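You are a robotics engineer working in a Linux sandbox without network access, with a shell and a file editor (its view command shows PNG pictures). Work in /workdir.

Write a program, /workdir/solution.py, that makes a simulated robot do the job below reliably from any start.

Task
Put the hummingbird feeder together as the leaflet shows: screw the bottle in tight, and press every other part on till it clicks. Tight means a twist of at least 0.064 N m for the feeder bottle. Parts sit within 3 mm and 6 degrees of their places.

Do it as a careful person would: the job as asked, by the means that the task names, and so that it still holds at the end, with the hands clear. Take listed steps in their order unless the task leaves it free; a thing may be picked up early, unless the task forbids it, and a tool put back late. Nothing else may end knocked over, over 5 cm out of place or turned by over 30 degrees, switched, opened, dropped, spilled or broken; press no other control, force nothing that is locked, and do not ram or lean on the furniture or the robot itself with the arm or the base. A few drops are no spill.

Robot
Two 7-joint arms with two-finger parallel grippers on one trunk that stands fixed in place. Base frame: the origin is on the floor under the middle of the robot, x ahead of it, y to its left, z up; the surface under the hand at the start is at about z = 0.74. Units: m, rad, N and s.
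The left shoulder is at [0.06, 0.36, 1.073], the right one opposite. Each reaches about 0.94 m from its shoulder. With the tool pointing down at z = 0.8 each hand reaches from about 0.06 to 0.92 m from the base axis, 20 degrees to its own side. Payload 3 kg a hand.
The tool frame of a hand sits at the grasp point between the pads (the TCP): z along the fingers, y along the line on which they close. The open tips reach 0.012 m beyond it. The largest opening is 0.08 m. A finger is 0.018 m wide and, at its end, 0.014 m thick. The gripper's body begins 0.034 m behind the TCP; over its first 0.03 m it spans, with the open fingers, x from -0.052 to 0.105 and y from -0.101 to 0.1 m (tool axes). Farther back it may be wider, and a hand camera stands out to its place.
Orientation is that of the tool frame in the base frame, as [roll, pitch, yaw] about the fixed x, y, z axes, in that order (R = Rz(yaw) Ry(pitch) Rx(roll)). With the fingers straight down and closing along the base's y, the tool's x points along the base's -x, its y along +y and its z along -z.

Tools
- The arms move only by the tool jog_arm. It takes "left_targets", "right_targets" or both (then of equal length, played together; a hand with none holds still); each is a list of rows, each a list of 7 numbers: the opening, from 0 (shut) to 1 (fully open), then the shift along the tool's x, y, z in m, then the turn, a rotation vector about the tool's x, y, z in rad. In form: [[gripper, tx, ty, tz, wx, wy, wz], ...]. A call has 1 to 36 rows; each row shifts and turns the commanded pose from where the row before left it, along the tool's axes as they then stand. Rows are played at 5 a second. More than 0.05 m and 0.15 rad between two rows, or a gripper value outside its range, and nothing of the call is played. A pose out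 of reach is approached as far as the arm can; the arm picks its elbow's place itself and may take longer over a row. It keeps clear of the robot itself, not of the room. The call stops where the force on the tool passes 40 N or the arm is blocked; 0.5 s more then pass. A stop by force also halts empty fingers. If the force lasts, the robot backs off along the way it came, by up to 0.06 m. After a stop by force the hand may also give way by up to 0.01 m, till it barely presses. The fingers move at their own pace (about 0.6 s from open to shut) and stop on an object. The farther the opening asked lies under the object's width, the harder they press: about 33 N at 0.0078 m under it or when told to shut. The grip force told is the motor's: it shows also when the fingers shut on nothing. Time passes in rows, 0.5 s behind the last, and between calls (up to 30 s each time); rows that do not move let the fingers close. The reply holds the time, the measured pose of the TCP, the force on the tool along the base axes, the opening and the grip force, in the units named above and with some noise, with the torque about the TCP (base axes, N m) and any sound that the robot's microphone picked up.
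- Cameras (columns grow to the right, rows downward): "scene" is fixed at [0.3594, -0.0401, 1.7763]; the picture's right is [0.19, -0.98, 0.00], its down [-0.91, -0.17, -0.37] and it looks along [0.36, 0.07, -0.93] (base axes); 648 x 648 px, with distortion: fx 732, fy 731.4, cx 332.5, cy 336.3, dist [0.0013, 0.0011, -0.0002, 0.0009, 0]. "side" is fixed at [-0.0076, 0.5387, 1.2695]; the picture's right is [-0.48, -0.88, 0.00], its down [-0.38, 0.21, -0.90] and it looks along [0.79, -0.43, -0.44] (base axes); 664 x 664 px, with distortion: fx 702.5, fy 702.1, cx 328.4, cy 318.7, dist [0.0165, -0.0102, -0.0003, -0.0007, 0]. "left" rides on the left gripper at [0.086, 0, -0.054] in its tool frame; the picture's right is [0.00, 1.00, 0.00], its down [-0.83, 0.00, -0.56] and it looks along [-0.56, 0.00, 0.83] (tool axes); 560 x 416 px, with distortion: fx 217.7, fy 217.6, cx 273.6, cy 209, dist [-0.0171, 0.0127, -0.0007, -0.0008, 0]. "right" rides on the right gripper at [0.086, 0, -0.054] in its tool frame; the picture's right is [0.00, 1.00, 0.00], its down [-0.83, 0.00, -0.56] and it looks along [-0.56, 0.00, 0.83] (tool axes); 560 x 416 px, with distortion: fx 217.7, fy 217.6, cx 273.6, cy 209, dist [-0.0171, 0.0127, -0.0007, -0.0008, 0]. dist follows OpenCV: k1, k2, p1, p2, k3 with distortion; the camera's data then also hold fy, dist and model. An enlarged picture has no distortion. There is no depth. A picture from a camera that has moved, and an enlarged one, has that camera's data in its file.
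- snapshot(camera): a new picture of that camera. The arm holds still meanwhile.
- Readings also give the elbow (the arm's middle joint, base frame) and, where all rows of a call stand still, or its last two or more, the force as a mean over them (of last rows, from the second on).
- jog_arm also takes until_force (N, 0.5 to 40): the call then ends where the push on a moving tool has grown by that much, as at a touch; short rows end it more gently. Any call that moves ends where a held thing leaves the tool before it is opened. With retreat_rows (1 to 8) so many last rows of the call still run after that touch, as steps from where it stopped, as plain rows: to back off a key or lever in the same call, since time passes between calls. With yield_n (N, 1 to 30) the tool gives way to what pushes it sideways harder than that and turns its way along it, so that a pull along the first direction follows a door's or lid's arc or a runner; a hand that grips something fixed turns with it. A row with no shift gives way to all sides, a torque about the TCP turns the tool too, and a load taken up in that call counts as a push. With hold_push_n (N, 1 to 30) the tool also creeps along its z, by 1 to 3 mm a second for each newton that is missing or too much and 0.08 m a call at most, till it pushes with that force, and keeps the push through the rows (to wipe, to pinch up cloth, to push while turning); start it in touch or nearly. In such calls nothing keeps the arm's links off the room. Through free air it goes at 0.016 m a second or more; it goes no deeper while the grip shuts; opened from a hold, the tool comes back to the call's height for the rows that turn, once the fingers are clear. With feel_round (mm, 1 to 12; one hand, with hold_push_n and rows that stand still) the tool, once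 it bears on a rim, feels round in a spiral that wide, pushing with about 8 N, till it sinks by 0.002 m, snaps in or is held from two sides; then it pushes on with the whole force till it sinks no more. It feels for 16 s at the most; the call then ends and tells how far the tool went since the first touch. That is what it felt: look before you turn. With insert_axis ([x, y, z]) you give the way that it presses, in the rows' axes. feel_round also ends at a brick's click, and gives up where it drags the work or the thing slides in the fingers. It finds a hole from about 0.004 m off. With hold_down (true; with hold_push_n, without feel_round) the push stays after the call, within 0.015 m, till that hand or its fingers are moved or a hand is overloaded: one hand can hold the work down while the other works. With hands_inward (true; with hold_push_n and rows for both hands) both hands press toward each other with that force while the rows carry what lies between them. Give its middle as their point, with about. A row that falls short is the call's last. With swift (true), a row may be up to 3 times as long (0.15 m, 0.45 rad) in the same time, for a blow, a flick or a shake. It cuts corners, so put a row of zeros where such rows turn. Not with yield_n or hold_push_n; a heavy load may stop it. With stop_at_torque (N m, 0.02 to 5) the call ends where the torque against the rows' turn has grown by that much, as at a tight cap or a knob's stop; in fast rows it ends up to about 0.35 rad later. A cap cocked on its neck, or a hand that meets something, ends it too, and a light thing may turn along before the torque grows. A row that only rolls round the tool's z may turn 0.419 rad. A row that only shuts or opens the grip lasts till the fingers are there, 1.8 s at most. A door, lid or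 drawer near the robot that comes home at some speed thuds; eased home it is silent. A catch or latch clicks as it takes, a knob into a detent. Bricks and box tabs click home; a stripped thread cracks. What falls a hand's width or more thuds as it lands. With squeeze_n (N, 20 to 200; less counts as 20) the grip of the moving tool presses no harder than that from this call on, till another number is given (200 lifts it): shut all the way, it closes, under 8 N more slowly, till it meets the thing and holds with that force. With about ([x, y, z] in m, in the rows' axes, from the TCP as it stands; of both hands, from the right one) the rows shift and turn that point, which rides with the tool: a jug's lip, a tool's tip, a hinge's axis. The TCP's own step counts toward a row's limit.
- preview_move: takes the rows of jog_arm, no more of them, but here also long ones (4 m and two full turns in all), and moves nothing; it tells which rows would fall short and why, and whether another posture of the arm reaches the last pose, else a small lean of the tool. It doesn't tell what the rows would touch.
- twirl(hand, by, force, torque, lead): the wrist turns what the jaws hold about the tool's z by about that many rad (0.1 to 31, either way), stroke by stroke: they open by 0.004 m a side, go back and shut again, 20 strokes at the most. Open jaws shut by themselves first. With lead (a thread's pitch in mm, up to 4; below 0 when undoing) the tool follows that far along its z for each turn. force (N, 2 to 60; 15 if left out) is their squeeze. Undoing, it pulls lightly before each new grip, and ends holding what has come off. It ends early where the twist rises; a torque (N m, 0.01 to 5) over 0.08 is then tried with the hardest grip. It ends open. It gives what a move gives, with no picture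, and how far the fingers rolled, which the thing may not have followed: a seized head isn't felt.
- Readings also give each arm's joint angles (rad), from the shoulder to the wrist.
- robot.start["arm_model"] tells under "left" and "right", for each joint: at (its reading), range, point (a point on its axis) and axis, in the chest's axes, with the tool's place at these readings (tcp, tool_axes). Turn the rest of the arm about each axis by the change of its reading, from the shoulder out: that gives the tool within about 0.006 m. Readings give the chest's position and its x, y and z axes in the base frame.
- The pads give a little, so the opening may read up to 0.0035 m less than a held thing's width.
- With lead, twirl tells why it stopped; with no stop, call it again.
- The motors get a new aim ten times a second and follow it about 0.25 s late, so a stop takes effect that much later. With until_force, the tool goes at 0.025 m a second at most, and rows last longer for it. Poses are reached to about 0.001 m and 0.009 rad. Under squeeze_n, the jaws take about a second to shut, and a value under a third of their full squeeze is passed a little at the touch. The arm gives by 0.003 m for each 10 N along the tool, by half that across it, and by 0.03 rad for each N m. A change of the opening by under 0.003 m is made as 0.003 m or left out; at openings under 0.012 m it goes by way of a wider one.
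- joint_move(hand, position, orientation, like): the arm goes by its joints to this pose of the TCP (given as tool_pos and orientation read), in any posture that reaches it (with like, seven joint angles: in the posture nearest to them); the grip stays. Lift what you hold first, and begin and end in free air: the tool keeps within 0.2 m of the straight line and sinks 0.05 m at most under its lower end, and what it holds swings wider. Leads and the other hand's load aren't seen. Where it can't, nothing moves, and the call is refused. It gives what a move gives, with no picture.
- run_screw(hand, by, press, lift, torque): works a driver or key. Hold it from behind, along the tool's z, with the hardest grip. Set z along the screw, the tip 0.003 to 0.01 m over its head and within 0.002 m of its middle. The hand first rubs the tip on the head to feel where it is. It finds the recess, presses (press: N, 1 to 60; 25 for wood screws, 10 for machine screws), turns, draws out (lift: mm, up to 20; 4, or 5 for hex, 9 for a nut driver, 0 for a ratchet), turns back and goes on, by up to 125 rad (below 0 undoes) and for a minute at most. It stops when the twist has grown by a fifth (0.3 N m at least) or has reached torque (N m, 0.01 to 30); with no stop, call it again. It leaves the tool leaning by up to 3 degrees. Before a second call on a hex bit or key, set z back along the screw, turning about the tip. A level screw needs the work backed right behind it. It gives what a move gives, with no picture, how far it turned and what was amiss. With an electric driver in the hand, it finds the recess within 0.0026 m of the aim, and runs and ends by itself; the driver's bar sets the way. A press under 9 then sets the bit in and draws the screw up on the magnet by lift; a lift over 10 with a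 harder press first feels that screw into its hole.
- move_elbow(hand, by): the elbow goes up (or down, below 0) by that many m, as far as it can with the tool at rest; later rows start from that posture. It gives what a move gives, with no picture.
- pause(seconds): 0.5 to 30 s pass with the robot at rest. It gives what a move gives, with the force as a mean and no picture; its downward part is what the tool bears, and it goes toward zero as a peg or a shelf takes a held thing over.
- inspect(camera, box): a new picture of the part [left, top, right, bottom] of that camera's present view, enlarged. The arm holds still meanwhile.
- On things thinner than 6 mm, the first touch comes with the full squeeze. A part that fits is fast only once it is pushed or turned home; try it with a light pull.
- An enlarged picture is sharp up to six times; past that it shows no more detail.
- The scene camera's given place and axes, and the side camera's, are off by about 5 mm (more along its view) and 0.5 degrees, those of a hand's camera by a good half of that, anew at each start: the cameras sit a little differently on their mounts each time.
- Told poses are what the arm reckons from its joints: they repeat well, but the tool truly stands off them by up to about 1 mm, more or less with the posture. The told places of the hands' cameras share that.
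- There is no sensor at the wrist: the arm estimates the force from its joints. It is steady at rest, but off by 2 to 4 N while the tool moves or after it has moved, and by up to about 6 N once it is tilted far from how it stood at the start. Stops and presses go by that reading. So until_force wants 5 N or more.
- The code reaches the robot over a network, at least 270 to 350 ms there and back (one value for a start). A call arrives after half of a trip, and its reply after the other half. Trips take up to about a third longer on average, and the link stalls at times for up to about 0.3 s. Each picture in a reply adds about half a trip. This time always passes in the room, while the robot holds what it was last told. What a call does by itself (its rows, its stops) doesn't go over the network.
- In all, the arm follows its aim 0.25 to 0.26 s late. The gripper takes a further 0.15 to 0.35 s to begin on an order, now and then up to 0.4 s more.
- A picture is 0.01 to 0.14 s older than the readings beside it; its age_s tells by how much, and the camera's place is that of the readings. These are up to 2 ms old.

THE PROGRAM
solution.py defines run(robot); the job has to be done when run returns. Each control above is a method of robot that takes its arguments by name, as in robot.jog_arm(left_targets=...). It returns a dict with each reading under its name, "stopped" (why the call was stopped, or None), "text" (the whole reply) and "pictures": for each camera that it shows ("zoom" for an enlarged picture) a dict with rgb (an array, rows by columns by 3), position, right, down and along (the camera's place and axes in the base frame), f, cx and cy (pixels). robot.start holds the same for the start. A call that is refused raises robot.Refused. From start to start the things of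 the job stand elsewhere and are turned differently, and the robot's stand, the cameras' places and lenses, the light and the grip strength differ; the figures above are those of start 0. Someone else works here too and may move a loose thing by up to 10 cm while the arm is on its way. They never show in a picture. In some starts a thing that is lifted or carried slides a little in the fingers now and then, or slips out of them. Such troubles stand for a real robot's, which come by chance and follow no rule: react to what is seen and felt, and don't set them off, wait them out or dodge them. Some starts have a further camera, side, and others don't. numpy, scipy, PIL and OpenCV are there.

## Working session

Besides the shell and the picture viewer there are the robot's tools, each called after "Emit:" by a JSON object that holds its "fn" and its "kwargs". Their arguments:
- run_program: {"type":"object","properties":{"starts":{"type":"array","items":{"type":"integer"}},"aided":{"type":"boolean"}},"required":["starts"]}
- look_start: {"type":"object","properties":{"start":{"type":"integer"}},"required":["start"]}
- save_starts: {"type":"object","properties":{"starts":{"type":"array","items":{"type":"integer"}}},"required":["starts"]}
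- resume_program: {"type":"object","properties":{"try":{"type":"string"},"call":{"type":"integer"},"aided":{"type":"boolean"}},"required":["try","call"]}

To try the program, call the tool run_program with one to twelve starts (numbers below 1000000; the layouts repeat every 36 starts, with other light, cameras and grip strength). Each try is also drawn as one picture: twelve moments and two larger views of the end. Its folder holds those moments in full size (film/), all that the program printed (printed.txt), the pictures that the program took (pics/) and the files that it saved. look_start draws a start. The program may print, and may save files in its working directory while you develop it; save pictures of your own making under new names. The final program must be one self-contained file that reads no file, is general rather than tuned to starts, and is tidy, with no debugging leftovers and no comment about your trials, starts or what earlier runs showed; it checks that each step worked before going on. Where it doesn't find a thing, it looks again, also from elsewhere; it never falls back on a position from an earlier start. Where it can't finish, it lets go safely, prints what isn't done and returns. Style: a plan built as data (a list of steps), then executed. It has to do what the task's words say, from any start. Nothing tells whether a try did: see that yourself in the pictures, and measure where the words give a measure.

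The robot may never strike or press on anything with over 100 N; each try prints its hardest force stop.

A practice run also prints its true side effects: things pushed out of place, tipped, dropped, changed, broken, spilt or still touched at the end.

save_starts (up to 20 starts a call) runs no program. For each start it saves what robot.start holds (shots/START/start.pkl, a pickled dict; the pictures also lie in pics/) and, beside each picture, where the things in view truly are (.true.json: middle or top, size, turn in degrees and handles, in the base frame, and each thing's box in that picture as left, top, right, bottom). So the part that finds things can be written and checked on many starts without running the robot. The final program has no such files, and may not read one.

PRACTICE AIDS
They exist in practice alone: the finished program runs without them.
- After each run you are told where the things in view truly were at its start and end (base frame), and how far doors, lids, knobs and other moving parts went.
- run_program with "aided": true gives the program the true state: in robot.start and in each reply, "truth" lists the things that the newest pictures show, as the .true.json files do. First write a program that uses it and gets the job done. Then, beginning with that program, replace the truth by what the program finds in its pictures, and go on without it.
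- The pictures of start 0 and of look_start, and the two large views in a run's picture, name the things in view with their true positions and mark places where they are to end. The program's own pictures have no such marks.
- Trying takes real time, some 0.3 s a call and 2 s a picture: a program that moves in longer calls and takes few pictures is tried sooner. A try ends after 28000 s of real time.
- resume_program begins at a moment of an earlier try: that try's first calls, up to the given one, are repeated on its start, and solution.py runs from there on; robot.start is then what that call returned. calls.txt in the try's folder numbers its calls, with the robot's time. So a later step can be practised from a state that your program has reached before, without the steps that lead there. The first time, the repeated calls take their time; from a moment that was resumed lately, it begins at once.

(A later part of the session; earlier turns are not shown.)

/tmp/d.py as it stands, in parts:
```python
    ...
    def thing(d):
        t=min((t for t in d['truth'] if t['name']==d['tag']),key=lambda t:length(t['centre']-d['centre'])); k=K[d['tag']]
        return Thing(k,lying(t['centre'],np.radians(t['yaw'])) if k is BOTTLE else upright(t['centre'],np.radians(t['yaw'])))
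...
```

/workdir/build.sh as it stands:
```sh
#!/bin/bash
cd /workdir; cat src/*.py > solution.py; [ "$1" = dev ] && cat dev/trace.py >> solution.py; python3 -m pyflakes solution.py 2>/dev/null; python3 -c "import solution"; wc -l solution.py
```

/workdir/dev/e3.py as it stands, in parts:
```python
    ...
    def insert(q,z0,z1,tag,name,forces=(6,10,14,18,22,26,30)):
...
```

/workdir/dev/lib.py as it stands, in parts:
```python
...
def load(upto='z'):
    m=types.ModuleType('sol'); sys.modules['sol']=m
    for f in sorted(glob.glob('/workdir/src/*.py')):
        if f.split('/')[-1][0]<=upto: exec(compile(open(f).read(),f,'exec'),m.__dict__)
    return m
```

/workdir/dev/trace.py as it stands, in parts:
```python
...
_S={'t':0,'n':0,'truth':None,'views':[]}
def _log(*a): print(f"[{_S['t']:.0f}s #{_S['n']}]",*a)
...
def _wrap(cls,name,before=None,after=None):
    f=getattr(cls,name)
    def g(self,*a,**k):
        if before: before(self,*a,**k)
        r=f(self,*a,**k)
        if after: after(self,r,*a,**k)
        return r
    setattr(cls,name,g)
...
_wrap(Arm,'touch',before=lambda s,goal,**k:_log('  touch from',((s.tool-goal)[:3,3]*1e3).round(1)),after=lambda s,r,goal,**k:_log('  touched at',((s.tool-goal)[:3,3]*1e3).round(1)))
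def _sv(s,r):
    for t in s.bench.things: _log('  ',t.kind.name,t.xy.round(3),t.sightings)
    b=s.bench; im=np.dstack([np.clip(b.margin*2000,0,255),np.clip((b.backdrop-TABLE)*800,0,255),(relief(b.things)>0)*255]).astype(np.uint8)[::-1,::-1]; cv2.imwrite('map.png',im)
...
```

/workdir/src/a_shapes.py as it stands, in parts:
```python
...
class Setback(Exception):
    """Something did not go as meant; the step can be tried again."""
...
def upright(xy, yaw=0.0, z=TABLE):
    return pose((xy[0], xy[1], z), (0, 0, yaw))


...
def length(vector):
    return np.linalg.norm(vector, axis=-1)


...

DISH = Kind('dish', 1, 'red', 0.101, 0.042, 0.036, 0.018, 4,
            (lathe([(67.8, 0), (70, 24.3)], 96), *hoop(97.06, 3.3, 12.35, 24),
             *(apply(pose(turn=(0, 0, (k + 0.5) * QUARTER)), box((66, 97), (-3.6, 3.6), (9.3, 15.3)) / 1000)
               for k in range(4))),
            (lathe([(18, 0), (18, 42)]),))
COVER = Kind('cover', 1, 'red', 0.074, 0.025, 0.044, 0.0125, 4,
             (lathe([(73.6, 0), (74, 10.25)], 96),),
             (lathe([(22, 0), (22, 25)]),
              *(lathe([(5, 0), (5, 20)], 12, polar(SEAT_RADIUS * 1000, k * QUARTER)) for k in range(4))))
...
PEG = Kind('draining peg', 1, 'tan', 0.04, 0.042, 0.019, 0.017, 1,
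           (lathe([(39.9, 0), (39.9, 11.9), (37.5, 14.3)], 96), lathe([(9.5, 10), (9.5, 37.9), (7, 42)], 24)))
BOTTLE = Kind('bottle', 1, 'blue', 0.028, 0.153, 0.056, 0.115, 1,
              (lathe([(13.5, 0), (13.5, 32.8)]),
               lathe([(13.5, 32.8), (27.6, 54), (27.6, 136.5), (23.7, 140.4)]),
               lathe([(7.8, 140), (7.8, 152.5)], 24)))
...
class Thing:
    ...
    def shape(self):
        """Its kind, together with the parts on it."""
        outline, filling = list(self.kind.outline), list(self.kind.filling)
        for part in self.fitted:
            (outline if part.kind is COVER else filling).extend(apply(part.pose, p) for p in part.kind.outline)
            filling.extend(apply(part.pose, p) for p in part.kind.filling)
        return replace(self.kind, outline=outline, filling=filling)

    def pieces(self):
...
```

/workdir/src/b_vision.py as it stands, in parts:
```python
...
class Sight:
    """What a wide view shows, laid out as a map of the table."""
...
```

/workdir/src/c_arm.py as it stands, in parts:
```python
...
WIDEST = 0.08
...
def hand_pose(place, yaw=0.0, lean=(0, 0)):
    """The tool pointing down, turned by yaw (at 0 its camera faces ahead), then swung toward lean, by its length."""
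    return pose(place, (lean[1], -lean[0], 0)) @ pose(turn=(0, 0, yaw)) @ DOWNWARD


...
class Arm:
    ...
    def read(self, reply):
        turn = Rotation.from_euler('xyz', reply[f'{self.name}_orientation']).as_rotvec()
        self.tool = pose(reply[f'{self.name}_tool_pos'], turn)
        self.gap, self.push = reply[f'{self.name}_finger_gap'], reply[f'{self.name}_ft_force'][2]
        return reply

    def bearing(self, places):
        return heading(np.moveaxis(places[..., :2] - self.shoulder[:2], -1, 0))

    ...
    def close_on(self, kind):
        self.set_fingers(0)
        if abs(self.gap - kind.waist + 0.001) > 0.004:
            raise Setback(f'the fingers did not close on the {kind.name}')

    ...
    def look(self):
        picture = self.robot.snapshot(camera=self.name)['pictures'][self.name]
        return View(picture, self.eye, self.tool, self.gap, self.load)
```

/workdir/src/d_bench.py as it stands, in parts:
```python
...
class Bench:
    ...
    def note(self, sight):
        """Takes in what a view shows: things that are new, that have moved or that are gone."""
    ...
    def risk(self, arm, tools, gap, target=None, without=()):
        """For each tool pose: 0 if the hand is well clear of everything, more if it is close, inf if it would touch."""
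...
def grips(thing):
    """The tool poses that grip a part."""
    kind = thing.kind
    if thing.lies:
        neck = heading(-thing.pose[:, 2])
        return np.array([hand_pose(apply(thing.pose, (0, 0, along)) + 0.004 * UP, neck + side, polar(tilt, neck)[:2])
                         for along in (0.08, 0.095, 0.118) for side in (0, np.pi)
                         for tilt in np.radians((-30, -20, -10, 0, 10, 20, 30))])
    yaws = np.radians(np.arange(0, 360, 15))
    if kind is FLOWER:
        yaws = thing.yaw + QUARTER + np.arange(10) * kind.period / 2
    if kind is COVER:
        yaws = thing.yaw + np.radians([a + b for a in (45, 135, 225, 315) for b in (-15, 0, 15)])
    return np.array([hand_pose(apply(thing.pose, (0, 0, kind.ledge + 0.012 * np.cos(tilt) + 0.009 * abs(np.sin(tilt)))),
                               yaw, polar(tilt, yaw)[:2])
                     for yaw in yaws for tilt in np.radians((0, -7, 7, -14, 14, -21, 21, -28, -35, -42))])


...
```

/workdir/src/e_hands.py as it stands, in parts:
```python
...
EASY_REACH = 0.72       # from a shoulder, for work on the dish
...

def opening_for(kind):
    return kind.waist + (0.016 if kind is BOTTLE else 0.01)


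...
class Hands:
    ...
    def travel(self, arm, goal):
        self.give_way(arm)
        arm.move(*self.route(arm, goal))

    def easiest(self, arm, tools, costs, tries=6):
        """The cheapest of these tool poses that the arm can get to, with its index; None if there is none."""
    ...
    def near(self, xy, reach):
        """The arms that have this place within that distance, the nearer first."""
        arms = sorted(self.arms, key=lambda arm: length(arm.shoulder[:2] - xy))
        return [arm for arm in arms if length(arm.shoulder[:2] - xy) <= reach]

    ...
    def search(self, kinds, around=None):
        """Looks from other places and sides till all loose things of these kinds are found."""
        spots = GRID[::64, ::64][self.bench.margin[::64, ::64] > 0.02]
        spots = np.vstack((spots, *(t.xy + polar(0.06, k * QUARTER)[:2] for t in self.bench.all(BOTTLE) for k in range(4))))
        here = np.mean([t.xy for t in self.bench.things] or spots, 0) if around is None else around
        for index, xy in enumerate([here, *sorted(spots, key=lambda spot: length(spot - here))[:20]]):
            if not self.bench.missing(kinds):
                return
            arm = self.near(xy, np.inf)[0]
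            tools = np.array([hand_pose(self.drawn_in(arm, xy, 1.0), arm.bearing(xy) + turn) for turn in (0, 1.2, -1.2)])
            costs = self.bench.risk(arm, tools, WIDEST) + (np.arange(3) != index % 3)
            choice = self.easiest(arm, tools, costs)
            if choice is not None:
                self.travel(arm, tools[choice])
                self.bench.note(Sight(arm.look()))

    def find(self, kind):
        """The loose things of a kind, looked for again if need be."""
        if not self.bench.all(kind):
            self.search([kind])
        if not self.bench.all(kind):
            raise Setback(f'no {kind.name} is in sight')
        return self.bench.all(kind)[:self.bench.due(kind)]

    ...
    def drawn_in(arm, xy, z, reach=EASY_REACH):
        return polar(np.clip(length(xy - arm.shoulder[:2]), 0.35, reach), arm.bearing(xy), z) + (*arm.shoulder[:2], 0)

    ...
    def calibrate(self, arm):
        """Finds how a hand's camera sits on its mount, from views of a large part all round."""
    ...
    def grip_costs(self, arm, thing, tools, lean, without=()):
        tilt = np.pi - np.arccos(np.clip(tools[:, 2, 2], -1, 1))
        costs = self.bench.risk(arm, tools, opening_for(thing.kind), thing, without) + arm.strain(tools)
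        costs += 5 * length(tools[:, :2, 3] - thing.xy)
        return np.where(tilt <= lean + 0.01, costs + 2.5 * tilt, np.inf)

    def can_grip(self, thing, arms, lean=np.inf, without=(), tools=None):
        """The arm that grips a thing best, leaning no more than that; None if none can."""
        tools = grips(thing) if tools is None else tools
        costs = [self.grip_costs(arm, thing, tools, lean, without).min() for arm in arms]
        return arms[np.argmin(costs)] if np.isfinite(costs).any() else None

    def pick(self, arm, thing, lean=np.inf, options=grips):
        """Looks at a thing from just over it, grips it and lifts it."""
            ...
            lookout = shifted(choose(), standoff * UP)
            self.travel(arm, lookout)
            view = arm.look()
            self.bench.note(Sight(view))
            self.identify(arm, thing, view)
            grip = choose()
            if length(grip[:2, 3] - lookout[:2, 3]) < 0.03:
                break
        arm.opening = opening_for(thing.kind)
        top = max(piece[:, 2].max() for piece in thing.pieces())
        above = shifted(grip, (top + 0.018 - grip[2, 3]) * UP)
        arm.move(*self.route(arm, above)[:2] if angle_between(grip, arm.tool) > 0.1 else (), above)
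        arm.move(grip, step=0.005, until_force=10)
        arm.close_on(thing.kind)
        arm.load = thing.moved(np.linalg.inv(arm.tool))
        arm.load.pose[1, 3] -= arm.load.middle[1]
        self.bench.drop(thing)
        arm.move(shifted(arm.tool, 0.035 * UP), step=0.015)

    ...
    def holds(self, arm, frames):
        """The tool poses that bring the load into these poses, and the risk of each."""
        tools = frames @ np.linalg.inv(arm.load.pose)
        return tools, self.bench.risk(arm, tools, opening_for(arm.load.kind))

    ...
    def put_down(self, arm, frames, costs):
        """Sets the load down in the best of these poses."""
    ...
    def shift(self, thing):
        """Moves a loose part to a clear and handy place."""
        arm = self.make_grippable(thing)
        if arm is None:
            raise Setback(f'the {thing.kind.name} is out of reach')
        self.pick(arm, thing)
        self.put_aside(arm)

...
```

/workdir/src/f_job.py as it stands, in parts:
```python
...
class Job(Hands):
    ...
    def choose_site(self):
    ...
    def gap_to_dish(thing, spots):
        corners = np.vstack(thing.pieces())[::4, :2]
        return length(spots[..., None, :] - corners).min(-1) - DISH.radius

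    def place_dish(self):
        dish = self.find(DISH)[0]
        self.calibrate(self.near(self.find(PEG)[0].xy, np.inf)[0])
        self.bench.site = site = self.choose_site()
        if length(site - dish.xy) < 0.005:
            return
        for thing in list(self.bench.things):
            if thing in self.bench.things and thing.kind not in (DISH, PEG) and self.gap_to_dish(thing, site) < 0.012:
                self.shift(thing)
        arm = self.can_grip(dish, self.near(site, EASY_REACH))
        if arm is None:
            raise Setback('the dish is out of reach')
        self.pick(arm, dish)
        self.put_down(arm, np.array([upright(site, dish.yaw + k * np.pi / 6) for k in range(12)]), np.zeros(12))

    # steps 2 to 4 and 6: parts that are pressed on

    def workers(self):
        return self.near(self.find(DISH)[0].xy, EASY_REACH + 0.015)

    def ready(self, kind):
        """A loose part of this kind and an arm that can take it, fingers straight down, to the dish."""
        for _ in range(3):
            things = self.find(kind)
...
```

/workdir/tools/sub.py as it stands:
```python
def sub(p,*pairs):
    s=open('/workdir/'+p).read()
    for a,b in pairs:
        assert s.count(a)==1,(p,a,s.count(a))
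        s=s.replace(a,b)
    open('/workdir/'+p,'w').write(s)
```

Emit:
{"fn": "run_program", "kwargs": {"starts": [1,24], "aided": true}}

```text
start 1: the program ran to its end; ended at 295 s after 148 calls; force stops 0; side effects: none; picture: runs/016_start1/film.png
truly, at the start (base frame, m): nectar dish middle [0.738, 0.075, 0.761], turned -89.0 degrees; feeder cover middle [0.746, 0.402, 0.752], turned 110.0 degrees; feeder flower middle [0.583, -0.05, 0.749], turned 123.0 degrees; bee guard middle [0.526, 0.114, 0.748], turned 0.0 degrees; feeder flower middle [0.563, 0.074, 0.749], turned 89.0 degrees; bee guard middle [0.631, -0.227, 0.748], turned 99.0 degrees; feeder flower middle [0.585, 0.279, 0.749], turned -15.0 degrees; bee guard middle [0.729, -0.078, 0.748], turned -42.0 degrees; feeder flower middle [0.564, 0.475, 0.749], turned 120.0 degrees; bee guard middle [0.572, -0.182, 0.748], turned 35.0 degrees; feeder bottle middle [0.702, -0.345, 0.768], turned 116.0 degrees; hanger cap middle [0.626, -0.283, 0.76], turned -146.0 degrees; draining peg middle [0.772, -0.179, 0.761], turned -90.0 degrees
truly, at the end (base frame, m): nectar dish middle [0.627, 0.01, 0.762], turned -87.0 degrees; feeder cover middle [0.627, 0.01, 0.771], turned 92.0 degrees; feeder flower middle [0.677, 0.012, 0.777], turned 149.0 degrees; bee guard middle [0.526, 0.114, 0.748], turned 0.0 degrees; feeder flower middle [0.543, 0.019, 0.75], turned 88.0 degrees; bee guard middle [0.631, -0.227, 0.748], turned 99.0 degrees; feeder flower middle [0.625, 0.06, 0.778], turned -66.0 degrees; bee guard middle [0.729, -0.078, 0.748], turned -42.0 degrees; feeder flower middle [0.577, 0.008, 0.778], turned -145.0 degrees; bee guard middle [0.572, -0.182, 0.748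], turned 35.0 degrees; feeder bottle middle [0.702, -0.345, 0.768], turned 116.0 degrees; hanger cap middle [0.626, -0.283, 0.76], turned -146.0 degrees; garden door middle [-0.01, -0.634, 0.916], turned to 0.0 degrees (shut 0.0, open 85.0)
truly, parts that move: garden door turns from 0 (shut) to 85 (open) degrees: 0 at the start, 0 to 0 on the way, 0 at the end
 0.1] z=[0.739, 0.785] tilt=1
confirm flower 0.94 [ 0.    -0.001  0.002] 1.7
done: press flower 1 on
[217s #109]  pick left flower [0.5825 0.2775]
[222s #112]   saw flower [0.5856 0.2798] yaw 56.1 1.0 err=[0.6 0.8] z=[0.74, 0.758] tilt=0
[232s #117]   holds 0.0307 at [ 0.4897 -0.0332 13.4981] lean 0 spin 0.34
[236s #120]    heldfit 0.83
[236s #120]    heldfit 0.9
[236s #120]   in hand: shift [-0.9 -0.2 -0.4] turn [-0.  -3.7  1.7] err=[0.4 0. ] z=[0.807, 0.825] tilt=0
[236s #120]   saw dish [0.63   0.0111] yaw 2.5 0.93 err=[1.  0.1] z=[0.739, 0.785] tilt=1
[241s #122]   touch from [ 0.5  0.  12.9]
[244s #123]    jog left {'until_force': 6} [0.6281, 0.0604, 0.782] f [0.3, -0.6, 1.0] tz 0.1 gap 0.0307 the force on the tool changed by as much as w ['heard: snap']
[244s #123]   touched at [ 0.1 -0.8  1.9]
[247s #126]   saw dish [0.6283 0.0116] yaw 2.8 0.98 err=[0.3 0.6] z=[0.739, 0.785] tilt=1
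confirm flower 0.98 [0.0013 0.0003 0.0034] 2.5
done: press flower 2 on
[247s #126]  pick left flower [0.56   0.4775]
[253s #129]   saw flower [0.5644 0.4748] yaw -23.6 0.97 err=[ 0.4 -0.2] z=[0.74, 0.758] tilt=0
[263s #134]   holds 0.0307 at [-0.7028  0.0517 14.1973] lean 0 spin -0.79
[268s #137]    heldfit 0.72
[268s #137]    heldfit 0.79
[268s #137]   in hand: shift [-1.4  0.2  1.1] turn [-0.  -3.4 16.8] err=[1.8 1. ] z=[0.807, 0.826] tilt=0
[268s #137]   saw dish [0.6284 0.012 ] yaw 2.0 0.94 err=[0.4 1. ] z=[0.739, 0.785] tilt=1
[273s #139]   touch from [ 0.1 -0.2 12.6]
[276s #140]    jog left {'until_force': 6} [0.5775, 0.0088, 0.7847] f [0.0, 0.5, 2.4] tz -0.03 gap 0.0294 the force on the tool changed by as much as w 
[276s #140]   touched at [ 0.2 -0.5  2.3]
[278s #141]    jog left {'hold_push_n': 10} [0.5781, 0.0088, 0.7832] f [-1.9, 1.2, 9.1] tz 0.14 gap 0.0294  ['heard: snap']
[282s #144]   saw dish [0.6272 0.0111] yaw 3.4 0.97 err=[0.2 1.1] z=[0.739, 0.785] tilt=1
confirm flower 1.0 [-0.      0.0004  0.0041] -4.5
done: press flower 3 on
setback (press flower 4 on): the flower is out of reach
setback (press flower 4 on): the flower is out of reach
setback (press flower 4 on): the flower is out of reach
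setback (press flower 4 on): the flower is out of reach
done: take the hands away
not done: press flower 4 on; press bee guard 1 on; press bee guard 2 on; press bee guard 3 on; press bee guard 4 on; lay the hanger cap ready; stand the bottle on the draining peg; set the bottle into the dish; screw the bottle tight; press the hanger cap on
[295s #148] end; real 242

start 24: the program ran to its end; ended at 751 s after 390 calls; force stops 0; side effects: none; picture: runs/016_start24/film.png
truly, at the start (base frame, m): nectar dish middle [0.712, -0.161, 0.761], turned 85.0 degrees; feeder cover middle [0.67, 0.094, 0.752], turned 70.0 degrees; feeder flower middle [0.535, 0.241, 0.749], turned 138.0 degrees; bee guard middle [0.674, -0.452, 0.748], turned 53.0 degrees; feeder flower middle [0.824, -0.008, 0.749], turned -9.0 degrees; bee guard middle [0.541, -0.3, 0.748], turned -64.0 degrees; feeder flower middle [0.684, 0.266, 0.749], turned 102.0 degrees; bee guard middle [0.75, -0.539, 0.748], turned -123.0 degrees; feeder flower middle [0.619, 0.364, 0.749], turned 35.0 degrees; bee guard middle [0.577, -0.273, 0.748], turned -89.0 degrees; feeder bottle middle [0.754, -0.477, 0.768], turned -28.0 degrees; hanger cap middle [0.579, -0.402, 0.76], turned 158.0 degrees; draining peg middle [0.709, -0.37, 0.761], turned -63.0 degrees
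truly, at the end (base frame, m): nectar dish middle [0.628, -0.089, 0.761], turned 41.0 degrees; feeder cover middle [0.628, -0.089, 0.77], turned 41.0 degrees; feeder flower middle [0.595, -0.051, 0.776], turned 169.0 degrees; bee guard middle [0.595, -0.051, 0.787], turned -50.0 degrees; feeder flower middle [0.59, -0.122, 0.776], turned -126.0 degrees; bee guard middle [0.665, -0.056, 0.787], turned -108.0 degrees; feeder flower middle [0.661, -0.127, 0.776], turned 92.0 degrees; bee guard middle [0.59, -0.122, 0.787], turned -50.0 degrees; feeder flower middle [0.665, -0.056, 0.776], turned -101.0 degrees; bee guard middle [0.661, -0.127, 0.787], turned -109.0 degrees; feeder bottle middle [0.628, -0.089, 0.843], turned -60.0 degrees; hanger cap middle [0.628, -0.089, 0.929], turned 129.0 degrees
ish [ 0.625  -0.0904] yaw -6.6 0.98 err=[-0.  -0.4] z=[0.74, 0.782] tilt=0
[676s #352]   turned 0.85 dish followed 0.00 z 0.8962
[679s #353]    jog right {'hold_push_n': 11} [0.6251, -0.0904, 0.8957] f [-0.6, 0.4, 10.8] tz 0.01 gap 0.0556  
[679s #354]   saw dish [ 0.6245 -0.0903] yaw -6.4 0.99 err=[-0.5 -0.3] z=[0.74, 0.782] tilt=0
[679s #354]   turned 0.85 dish followed -0.00 z 0.8957
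[682s #355]    jog right {'hold_push_n': 11} [0.6248, -0.0906, 0.8953] f [-0.1, -0.2, 9.5] tz 0.27 gap 0.0556  
[682s #356]   saw dish [ 0.6245 -0.0902] yaw -6.5 0.98 err=[-0.5 -0.2] z=[0.74, 0.782] tilt=0
[682s #356]   turned 0.85 dish followed 0.00 z 0.8953
[696s #361]   saw dish [ 0.6245 -0.09  ] yaw -6.5 0.86 err=[-0.5  0. ] z=[0.74, 0.782] tilt=0
[706s #365]    jog right {'hold_push_n': 11} [0.6265, -0.0894, 0.898] f [-0.5, -0.4, 11.4] tz 0.25 gap 0.0551  
[706s #366]   saw dish [ 0.6266 -0.0891] yaw -48.7 0.87 err=[ 0.6 -0.1] z=[0.74, 0.782] tilt=0
[706s #366]   turned 0.85 dish followed 0.74 z 0.8980
[710s #369]   saw dish [ 0.6266 -0.0892] yaw -48.8 0.9 err=[0.6 0.8] z=[0.74, 0.782] tilt=0
confirm bottle 0.82 [ 0.0026 -0.0002 -0.0004] -0.0
done: screw the bottle tight
[710s #369]  pick right hanger cap [ 0.5798 -0.4016]
[716s #372]   saw hanger cap [ 0.5789 -0.4017] yaw -19.7 0.82 err=[-0.1  0.3] z=[0.74, 0.78] tilt=0
[725s #377]   holds 0.037 at [ 0.2276  0.1119 15.5016] lean 0 spin 1.39
[730s #380]    heldfit 0.81
[730s #380]    heldfit 0.81
[730s #380]   in hand: shift [ 0.8  0.1 -0.8] turn [-0.1  0.2 -0. ] err=[-0.6 -0.2] z=[0.948, 0.988] tilt=0
[730s #380]   saw dish [ 0.6268 -0.0895] yaw -48.6 0.85 err=[0.8 0.5] z=[0.74, 0.782] tilt=0
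[734s #382]   touch from [ 0.3  0.1 15.1]
[736s #383]    jog right {'until_force': 6} [0.6269, -0.0886, 0.9316] f [-0.5, -0.2, 2.4] tz 0.17 gap 0.037 the force on the tool changed by as much as w 
[736s #383]   touched at [ 0.1 -0.1  9.3]
[738s #384]    jog right {'hold_push_n': 10} [0.6268, -0.0886, 0.9257] f [-1.6, -2.0, 7.7] tz 0.23 gap 0.037  
[740s #385]    jog right {'hold_push_n': 18} [0.6272, -0.0884, 0.9256] f [-4.9, -3.5, 17.2] tz 0.18 gap 0.037  
[742s #386]    jog right {'hold_push_n': 25} [0.6278, -0.088, 0.9244] f [-5.8, -3.4, 24.1] tz 0.19 gap 0.037  ['heard: snap']
[746s #389]   saw dish [ 0.628  -0.0886] yaw -48.5 0.84 err=[-0.   0.4] z=[0.74, 0.782] tilt=0
confirm hanger cap 1.0 [-0.0006  0.0001  0.0014] 2.9
done: press the hanger cap on
done: take the hands away
the feeder is together
[751s #390] end; real 681
```

```bash
cd /workdir && cut -c1-170 runs/016_start1/printed.txt | sed -n '15,50p'; echo; grep -v "saw dish\|heldfit" runs/016_start24/printed.txt | cut -c1-170 | awk '/lay the hanger/{f=1} f' | head -60; grep "setback\|put \|site" runs/016_start24/printed.txt
```

```text
done: find the parts
[62s #29]  site [0.63 0.01] dish [0.7376 0.0754]
[62s #29]  pick left flower [ 0.585  -0.0475]
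[102s #48]   saw flower [ 0.5841 -0.0505] yaw 51.9 0.99 err=[ 1.1 -0.5] z=[0.74, 0.758] tilt=0
[114s #53]   holds 0.0307 at [ 0.5306 -0.0332 13.7032] lean 0 spin 0.78
[118s #55]   touch from [ 0.2  0.5 23.4]
[122s #56]    jog left {'until_force': 6} [0.6816, 0.2501, 0.7536] f [1.6, 0.8, -0.6] tz 0.12 gap 0.0307 the force on the tool changed by as much as w 
[122s #56]   touched at [ 1.1  0.4 -0.1]
[125s #58]  put flower [0.68 0.25]
[125s #58]  pick left dish [0.7376 0.0754]
[128s #61]   saw dish [0.7383 0.0757] yaw 1.6 0.98 err=[0.3 0.7] z=[0.74, 0.782] tilt=0
[138s #66]   holds 0.0355 at [ 0.2833  0.0124 30.0017] lean 0 spin 0.66
[142s #68]   touch from [-0.6  0.1 24.2]
[145s #69]    jog left {'until_force': 6} [0.6302, 0.0101, 0.7716] f [1.0, 0.7, 0.0] tz 0.03 gap 0.0355 the force on the tool changed by as much as w 
[145s #69]   touched at [-0.2  0.3  1.6]
[148s #71]  put dish [0.63 0.01]
done: set the dish where both hands can work
[148s #71]  pick left cover [0.7467 0.4024]
[153s #74]   saw cover [0.7468 0.4023] yaw 21.1 1.0 err=[0.8 0.3] z=[0.74, 0.765] tilt=0
[163s #79]   holds 0.0435 at [-0.0296  0.0199 24.3002] lean 0 spin 0.30
[167s #82]    heldfit 0.75
[167s #82]    heldfit 0.74
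[167s #82]   in hand: shift [ 0.1  0.3 -0.2] turn [ 0.  -0.1  0. ] err=[ 0.8 -0. ] z=[0.812, 0.838] tilt=0
[167s #82]   saw dish [0.6289 0.0106] yaw 1.4 0.96 err=[-0.1  0.6] z=[0.739, 0.785] tilt=1
[172s #84]   touch from [ 0.6  0.2 27.6]
[176s #85]    jog left {'until_force': 6} [0.6292, 0.0109, 0.7837] f [0.7, -0.4, 2.0] tz 0.12 gap 0.0435 the force on the tool changed by as much as w 
[176s #85]   touched at [0.4 0.6 2.6]
[178s #86]    jog left {'hold_push_n': 10} [0.6294, 0.0107, 0.7834] f [-1.8, 1.1, 9.5] tz 0.16 gap 0.0435  
[180s #87]    jog left {'hold_push_n': 18} [0.6297, 0.0105, 0.7832] f [-2.8, 2.4, 18.4] tz 0.16 gap 0.0435  
[182s #88]    jog left {'hold_push_n': 25} [0.6301, 0.0102, 0.7822] f [-4.9, 4.0, 24.3] tz 0.26 gap 0.0435  ['heard: snap']
[187s #91]   saw dish [0.6295 0.0108] yaw 1.7 0.96 err=[0.5 0.8] z=[0.739, 0.785] tilt=1
confirm cover 0.85 [ 0.0003 -0.0001  0.0025] -1.9
done: press the cover on
[187s #91]  pick left flower [0.68 0.25]
[192s #94]   saw flower [0.6811 0.2504] yaw -11.5 0.49 err=[0.1 0.4] z=[0.74, 0.758] tilt=0
[200s #99]   holds 0.0307 at [ 0.1191 -0.0147 14.6005] lean 0 spin 0.45

done: lay the hanger cap ready
[538s #287]   saw draining peg [ 0.7087 -0.3699] yaw 0.0 1.0 err=[-0.3  0.1] z=[0.74, 0.782] tilt=0
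[538s #287]  pick right bottle [ 0.62 -0.57]
[546s #290]   saw bottle [ 0.6143 -0.5715] yaw -59.8 0.92 err=[-0.7  0.5] z=[0.735, 0.8] tilt=90
[556s #295]   holds 0.0544 at [109.6879   0.1364  44.4518] lean 20 spin 1.63
[562s #298]   in hand: shift [ 0.1 -1.1  2. ] turn [ 0.2 -0.7 -0.7] err=[0.2 0.8] z=[0.802, 0.956] tilt=0
[565s #300]   touch from [-0.1 -0.1 32.2]
[570s #301]    jog right {'until_force': 6} [0.7057, -0.3737, 0.8738] f [0.4, 2.1, 1.9] tz 0.04 gap 0.0544 the force on the tool changed by as much as w 
[570s #301]   touched at [ 0.3 -0.   0.4]
done: stand the bottle on the draining peg
[574s #303]  pick right bottle [ 0.7087 -0.3699]
[578s #306]   saw bottle [ 0.7077 -0.3691] yaw -135.0 0.75 err=[0.7 0.9] z=[0.754, 0.907] tilt=0
[588s #311]   holds 0.0549 at [ -0.3333  -0.0312 127.2995] lean 0 spin 0.01
[594s #314]   in hand: shift [ 1.3 -0.2 -0.4] turn [ 0.  -0.2 -0. ] err=[-0.2 -0.1] z=[0.812, 0.965] tilt=0
[599s #316]   touch from [ 0.2  0.7 18.9]
[601s #317]    jog right {'until_force': 6} [0.6224, -0.0911, 0.9018] f [0.7, 1.0, 1.4] tz 0.19 gap 0.0549 the force on the tool changed by as much as w 
[601s #317]   touched at [0.7 0.3 8.9]
[609s #318]    jog right {'hold_push_n': 6} [0.6239, -0.0922, 0.8994] f [0.3, 0.2, 4.9] tz 0.17 gap 0.0549  
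[610s #319]    jog right {'hold_push_n': 6} [0.6238, -0.0922, 0.8993] f [0.3, 1.8, 6.2] tz 0.19 gap 0.0549  
[610s #320]   turned 3.99 dish followed 0.04 z 0.8993
done: set the bottle into the dish
[634s #329]    jog right {'hold_push_n': 11} [0.6228, -0.091, 0.8976] f [-1.7, -1.9, 10.5] tz 0.2 gap 0.055  
[634s #330]   turned 0.85 dish followed 0.00 z 0.8976
[637s #331]    jog right {'hold_push_n': 11} [0.6231, -0.0912, 0.897] f [-1.0, -0.3, 9.0] tz 0.16 gap 0.055  
[637s #332]   turned 0.85 dish followed 0.00 z 0.8970
[640s #333]    jog right {'hold_push_n': 11} [0.6232, -0.0912, 0.8965] f [-1.3, -1.7, 9.1] tz 0.06 gap 0.055  
[640s #334]   turned 0.85 dish followed -0.00 z 0.8965
[643s #335]    jog right {'hold_push_n': 11} [0.6233, -0.0913, 0.896] f [-0.8, -0.4, 13.5] tz 0.2 gap 0.055  
[643s #336]   turned 0.85 dish followed -0.00 z 0.8960
[646s #337]    jog right {'hold_push_n': 11} [0.6235, -0.0918, 0.8955] f [0.7, -1.3, 9.5] tz 0.16 gap 0.055  
[646s #338]   turned 0.85 dish followed -0.00 z 0.8955
[670s #347]    jog right {'hold_push_n': 11} [0.6239, -0.0903, 0.8972] f [-0.4, -1.4, 11.0] tz 0.22 gap 0.0556  
[670s #348]   turned 0.85 dish followed 0.01 z 0.8972
[673s #349]    jog right {'hold_push_n': 11} [0.6244, -0.09, 0.8967] f [-0.9, -0.8, 10.0] tz -0.01 gap 0.0556  
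[673s #350]   turned 0.85 dish followed 0.00 z 0.8967
[676s #351]    jog right {'hold_push_n': 11} [0.6249, -0.09, 0.8962] f [-1.3, -0.1, 10.5] tz 0.16 gap 0.0556  
[676s #352]   turned 0.85 dish followed 0.00 z 0.8962
[679s #353]    jog right {'hold_push_n': 11} [0.6251, -0.0904, 0.8957] f [-0.6, 0.4, 10.8] tz 0.01 gap 0.0556  
[679s #354]   turned 0.85 dish followed -0.00 z 0.8957
[682s #355]    jog right {'hold_push_n': 11} [0.6248, -0.0906, 0.8953] f [-0.1, -0.2, 9.5] tz 0.27 gap 0.0556  
[682s #356]   turned 0.85 dish followed 0.00 z 0.8953
[706s #365]    jog right {'hold_push_n': 11} [0.6265, -0.0894, 0.898] f [-0.5, -0.4, 11.4] tz 0.25 gap 0.0551  
[706s #366]   turned 0.85 dish followed 0.74 z 0.8980
confirm bottle 0.82 [ 0.0026 -0.0002 -0.0004] -0.0
done: screw the bottle tight
[710s #369]  pick right hanger cap [ 0.5798 -0.4016]
[716s #372]   saw hanger cap [ 0.5789 -0.4017] yaw -19.7 0.82 err=[-0.1  0.3] z=[0.74, 0.78] tilt=0
[725s #377]   holds 0.037 at [ 0.2276  0.1119 15.5016] lean 0 spin 1.39
[730s #380]   in hand: shift [ 0.8  0.1 -0.8] turn [-0.1  0.2 -0. ] err=[-0.6 -0.2] z=[0.948, 0.988] tilt=0
[734s #382]   touch from [ 0.3  0.1 15.1]
[736s #383]    jog right {'until_force': 6} [0.6269, -0.0886, 0.9316] f [-0.5, -0.2, 2.4] tz 0.17 gap 0.037 the force on the tool changed by as much as w 
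[736s #383]   touched at [ 0.1 -0.1  9.3]
[738s #384]    jog right {'hold_push_n': 10} [0.6268, -0.0886, 0.9257] f [-1.6, -2.0, 7.7] tz 0.23 gap 0.037  
[740s #385]    jog right {'hold_push_n': 18} [0.6272, -0.0884, 0.9256] f [-4.9, -3.5, 17.2] tz 0.18 gap 0.037  
[742s #386]    jog right {'hold_push_n': 25} [0.6278, -0.088, 0.9244] f [-5.8, -3.4, 24.1] tz 0.19 gap 0.037  ['heard: snap']
confirm hanger cap 1.0 [-0.0006  0.0001  0.0014] 2.9
done: press the hanger cap on
done: take the hands away
the feeder is together
[751s #390] end; real 681
[59s #29]  site [ 0.62 -0.09] dish [ 0.712  -0.1609]
setback (set the dish where both hands can work): the dish slipped out of the fingers
[78s #42]  site [ 0.62 -0.09] dish [ 0.7128 -0.1591]
[102s #55]  put dish [ 0.62 -0.09]
[302s #161]  put flower [0.64 0.11]
[439s #233]  put bottle [ 0.62 -0.57]
[463s #246]  put bee guard [ 0.6  -0.29]
```

View /workdir/runs/016_start24/film.png

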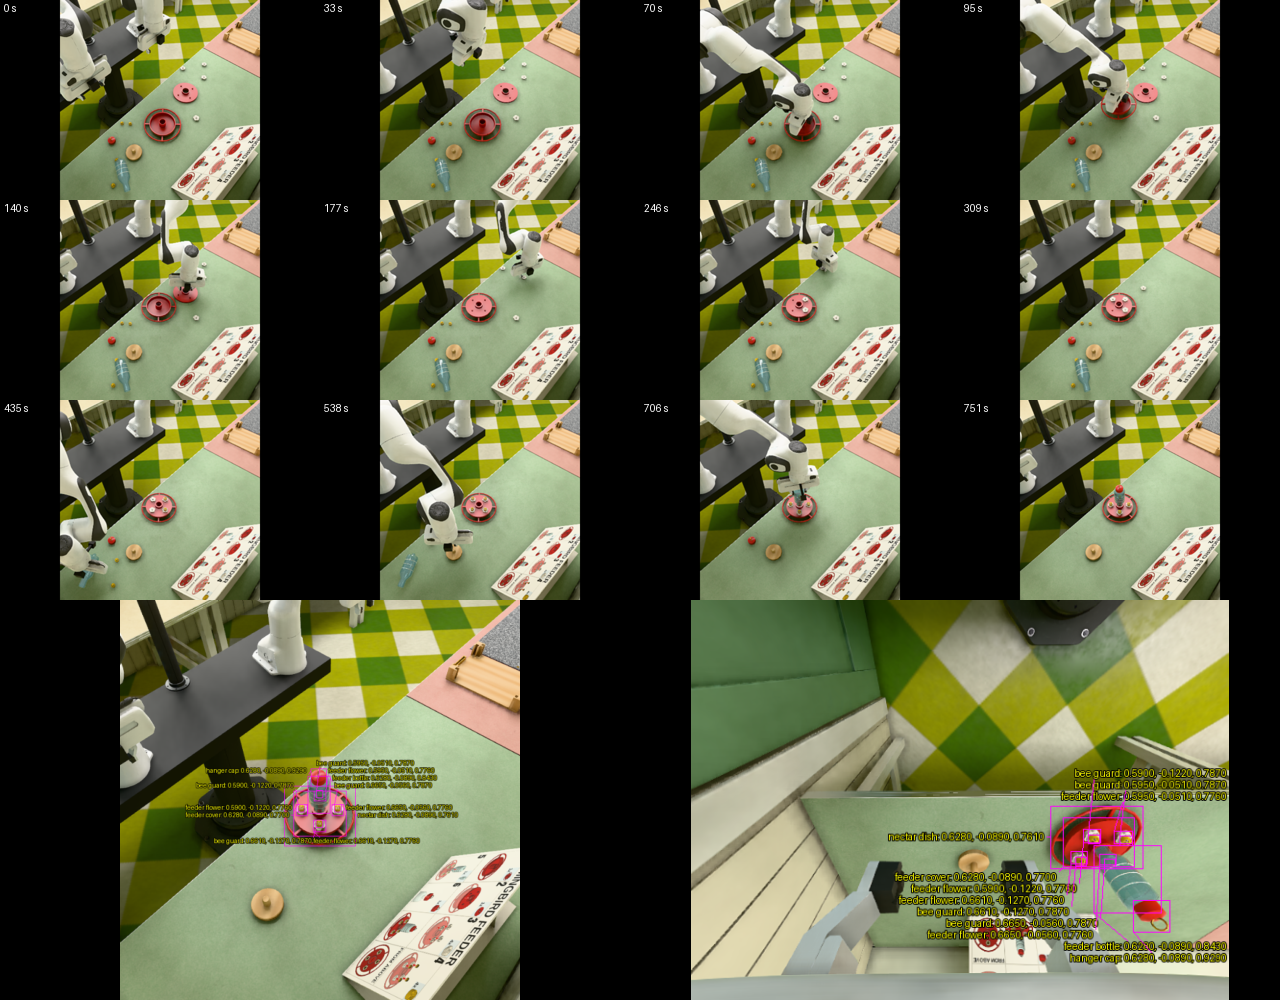

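```bash
cd /workdir && python3 - <<'E'
import sys,re; sys.path.insert(0,'tools')
from sub import sub
s=open('src/f_job.py').read()
a=s.index("    def place_dish(self):"); b=s.index("    # steps 2 to 4")
s=s[:a]+'''    def place_dish(self):
        self.calibrate(self.near(self.find(PEG)[0].xy, np.inf)[0])
        self.bench.site = site = self.choose_site()
        if length(site - self.find(DISH)[0].xy) < 0.005:
            return
        arm = self.can_grip(self.find(DISH)[0], self.near(site, EASY_REACH)) or self.near(site, np.inf)[0]
        for _ in range(8):
            self.view_from_above(arm, site)
            in_the_way = [thing for thing in self.bench.things
                          if thing.kind not in (DISH, PEG) and self.gap_to_dish(thing, site) < 0.012]
            if not in_the_way:
                dish = self.find(DISH)[0]
                self.pick(arm, dish)
                frames = np.array([upright(site, dish.yaw + k * np.pi / 6) for k in range(12)])
                return self.put_down(arm, frames, np.zeros(len(frames)))
            self.shift(in_the_way[0])
        raise Setback('the place for the dish could not be cleared')

'''+s[b:]
s=s.replace("""        return self.near(self.find(DISH)[0].xy, EASY_REACH + 0.015)
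""","""        \"\"\"The arms that can work on the dish, which is fetched back if it has been moved out of their reach.\"\"\"
        if not self.near(self.find(DISH)[0].xy, EASY_REACH + 0.015):
            self.place_dish()
        return self.near(self.find(DISH)[0].xy, EASY_REACH + 0.015)
""")
open('src/f_job.py','w').write(s)
sub('src/e_hands.py',
("""            arm = self.near(xy, np.inf)[0]
            tools = np.array([hand_pose(self.drawn_in(arm, xy, 1.0), arm.bearing(xy) + turn) for turn in (0, 1.2, -1.2)])
            costs = self.bench.risk(arm, tools, WIDEST) + (np.arange(3) != index % 3)
            choice = self.easiest(arm, tools, costs)
            if choice is not None:
                self.travel(arm, tools[choice])
                self.bench.note(Sight(arm.look()))
""","""            self.view_from_above(self.near(xy, np.inf)[0], xy, (0, 1.2, -1.2)[index % 3])

    def view_from_above(self, arm, xy, turn=0.0):
        turns = np.array([0, 1.2, -1.2])
        tools = np.array([hand_pose(self.drawn_in(arm, xy, 1.0), arm.bearing(xy) + option) for option in turns])
        choice = self.easiest(arm, tools, self.bench.risk(arm, tools, WIDEST) + np.abs(turns - turn))
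        if choice is not None:
            self.travel(arm, tools[choice])
            self.bench.note(Sight(arm.look()))
"""))
sub('src/a_shapes.py',
("""        return replace(self.kind, outline=outline, filling=filling)
""","""        waist = self.fitted[0].kind.waist if self.fitted else self.kind.waist
        return replace(self.kind, outline=outline, filling=filling, waist=waist)
"""))
sub('src/e_hands.py',("arm.close_on(thing.kind)","arm.close_on(thing.shape())"),
("arm.opening = opening_for(thing.kind)","arm.opening = opening_for(thing)"),
("self.bench.risk(arm, tools, opening_for(thing.kind), thing","self.bench.risk(arm, tools, opening_for(thing), thing"),
("opening_for(arm.load.kind)","opening_for(arm.load)"),
("""def opening_for(kind):
    return kind.waist + (0.016 if kind is BOTTLE else 0.01)""","""def opening_for(thing):
    return thing.shape().waist + (0.016 if thing.kind is BOTTLE else 0.01)"""))
sub('src/d_bench.py',("    if kind is COVER:\n        yaws","    if kind is COVER or thing.fitted:\n        yaws"))
sub('src/a_shapes.py',("0.101, 0.042, 0.036, 0.018, 4,","0.101, 0.042, 0.036, 0.029, 4,"))
sub('dev/trace.py',
("def _sv(s,r):","""def _slip(s):
    _log('  RECOVER',[(t['name'][-6:],t['centre'],t['tilt']) for t in _S['r'].get('truth') or [] if t['tilt']>3 and 'bottle' not in t['name']])
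_wrap(Job,'recover',before=_slip)
def _sv(s,r):"""))
E
./build.sh dev
```

```text
1504 solution.py
```

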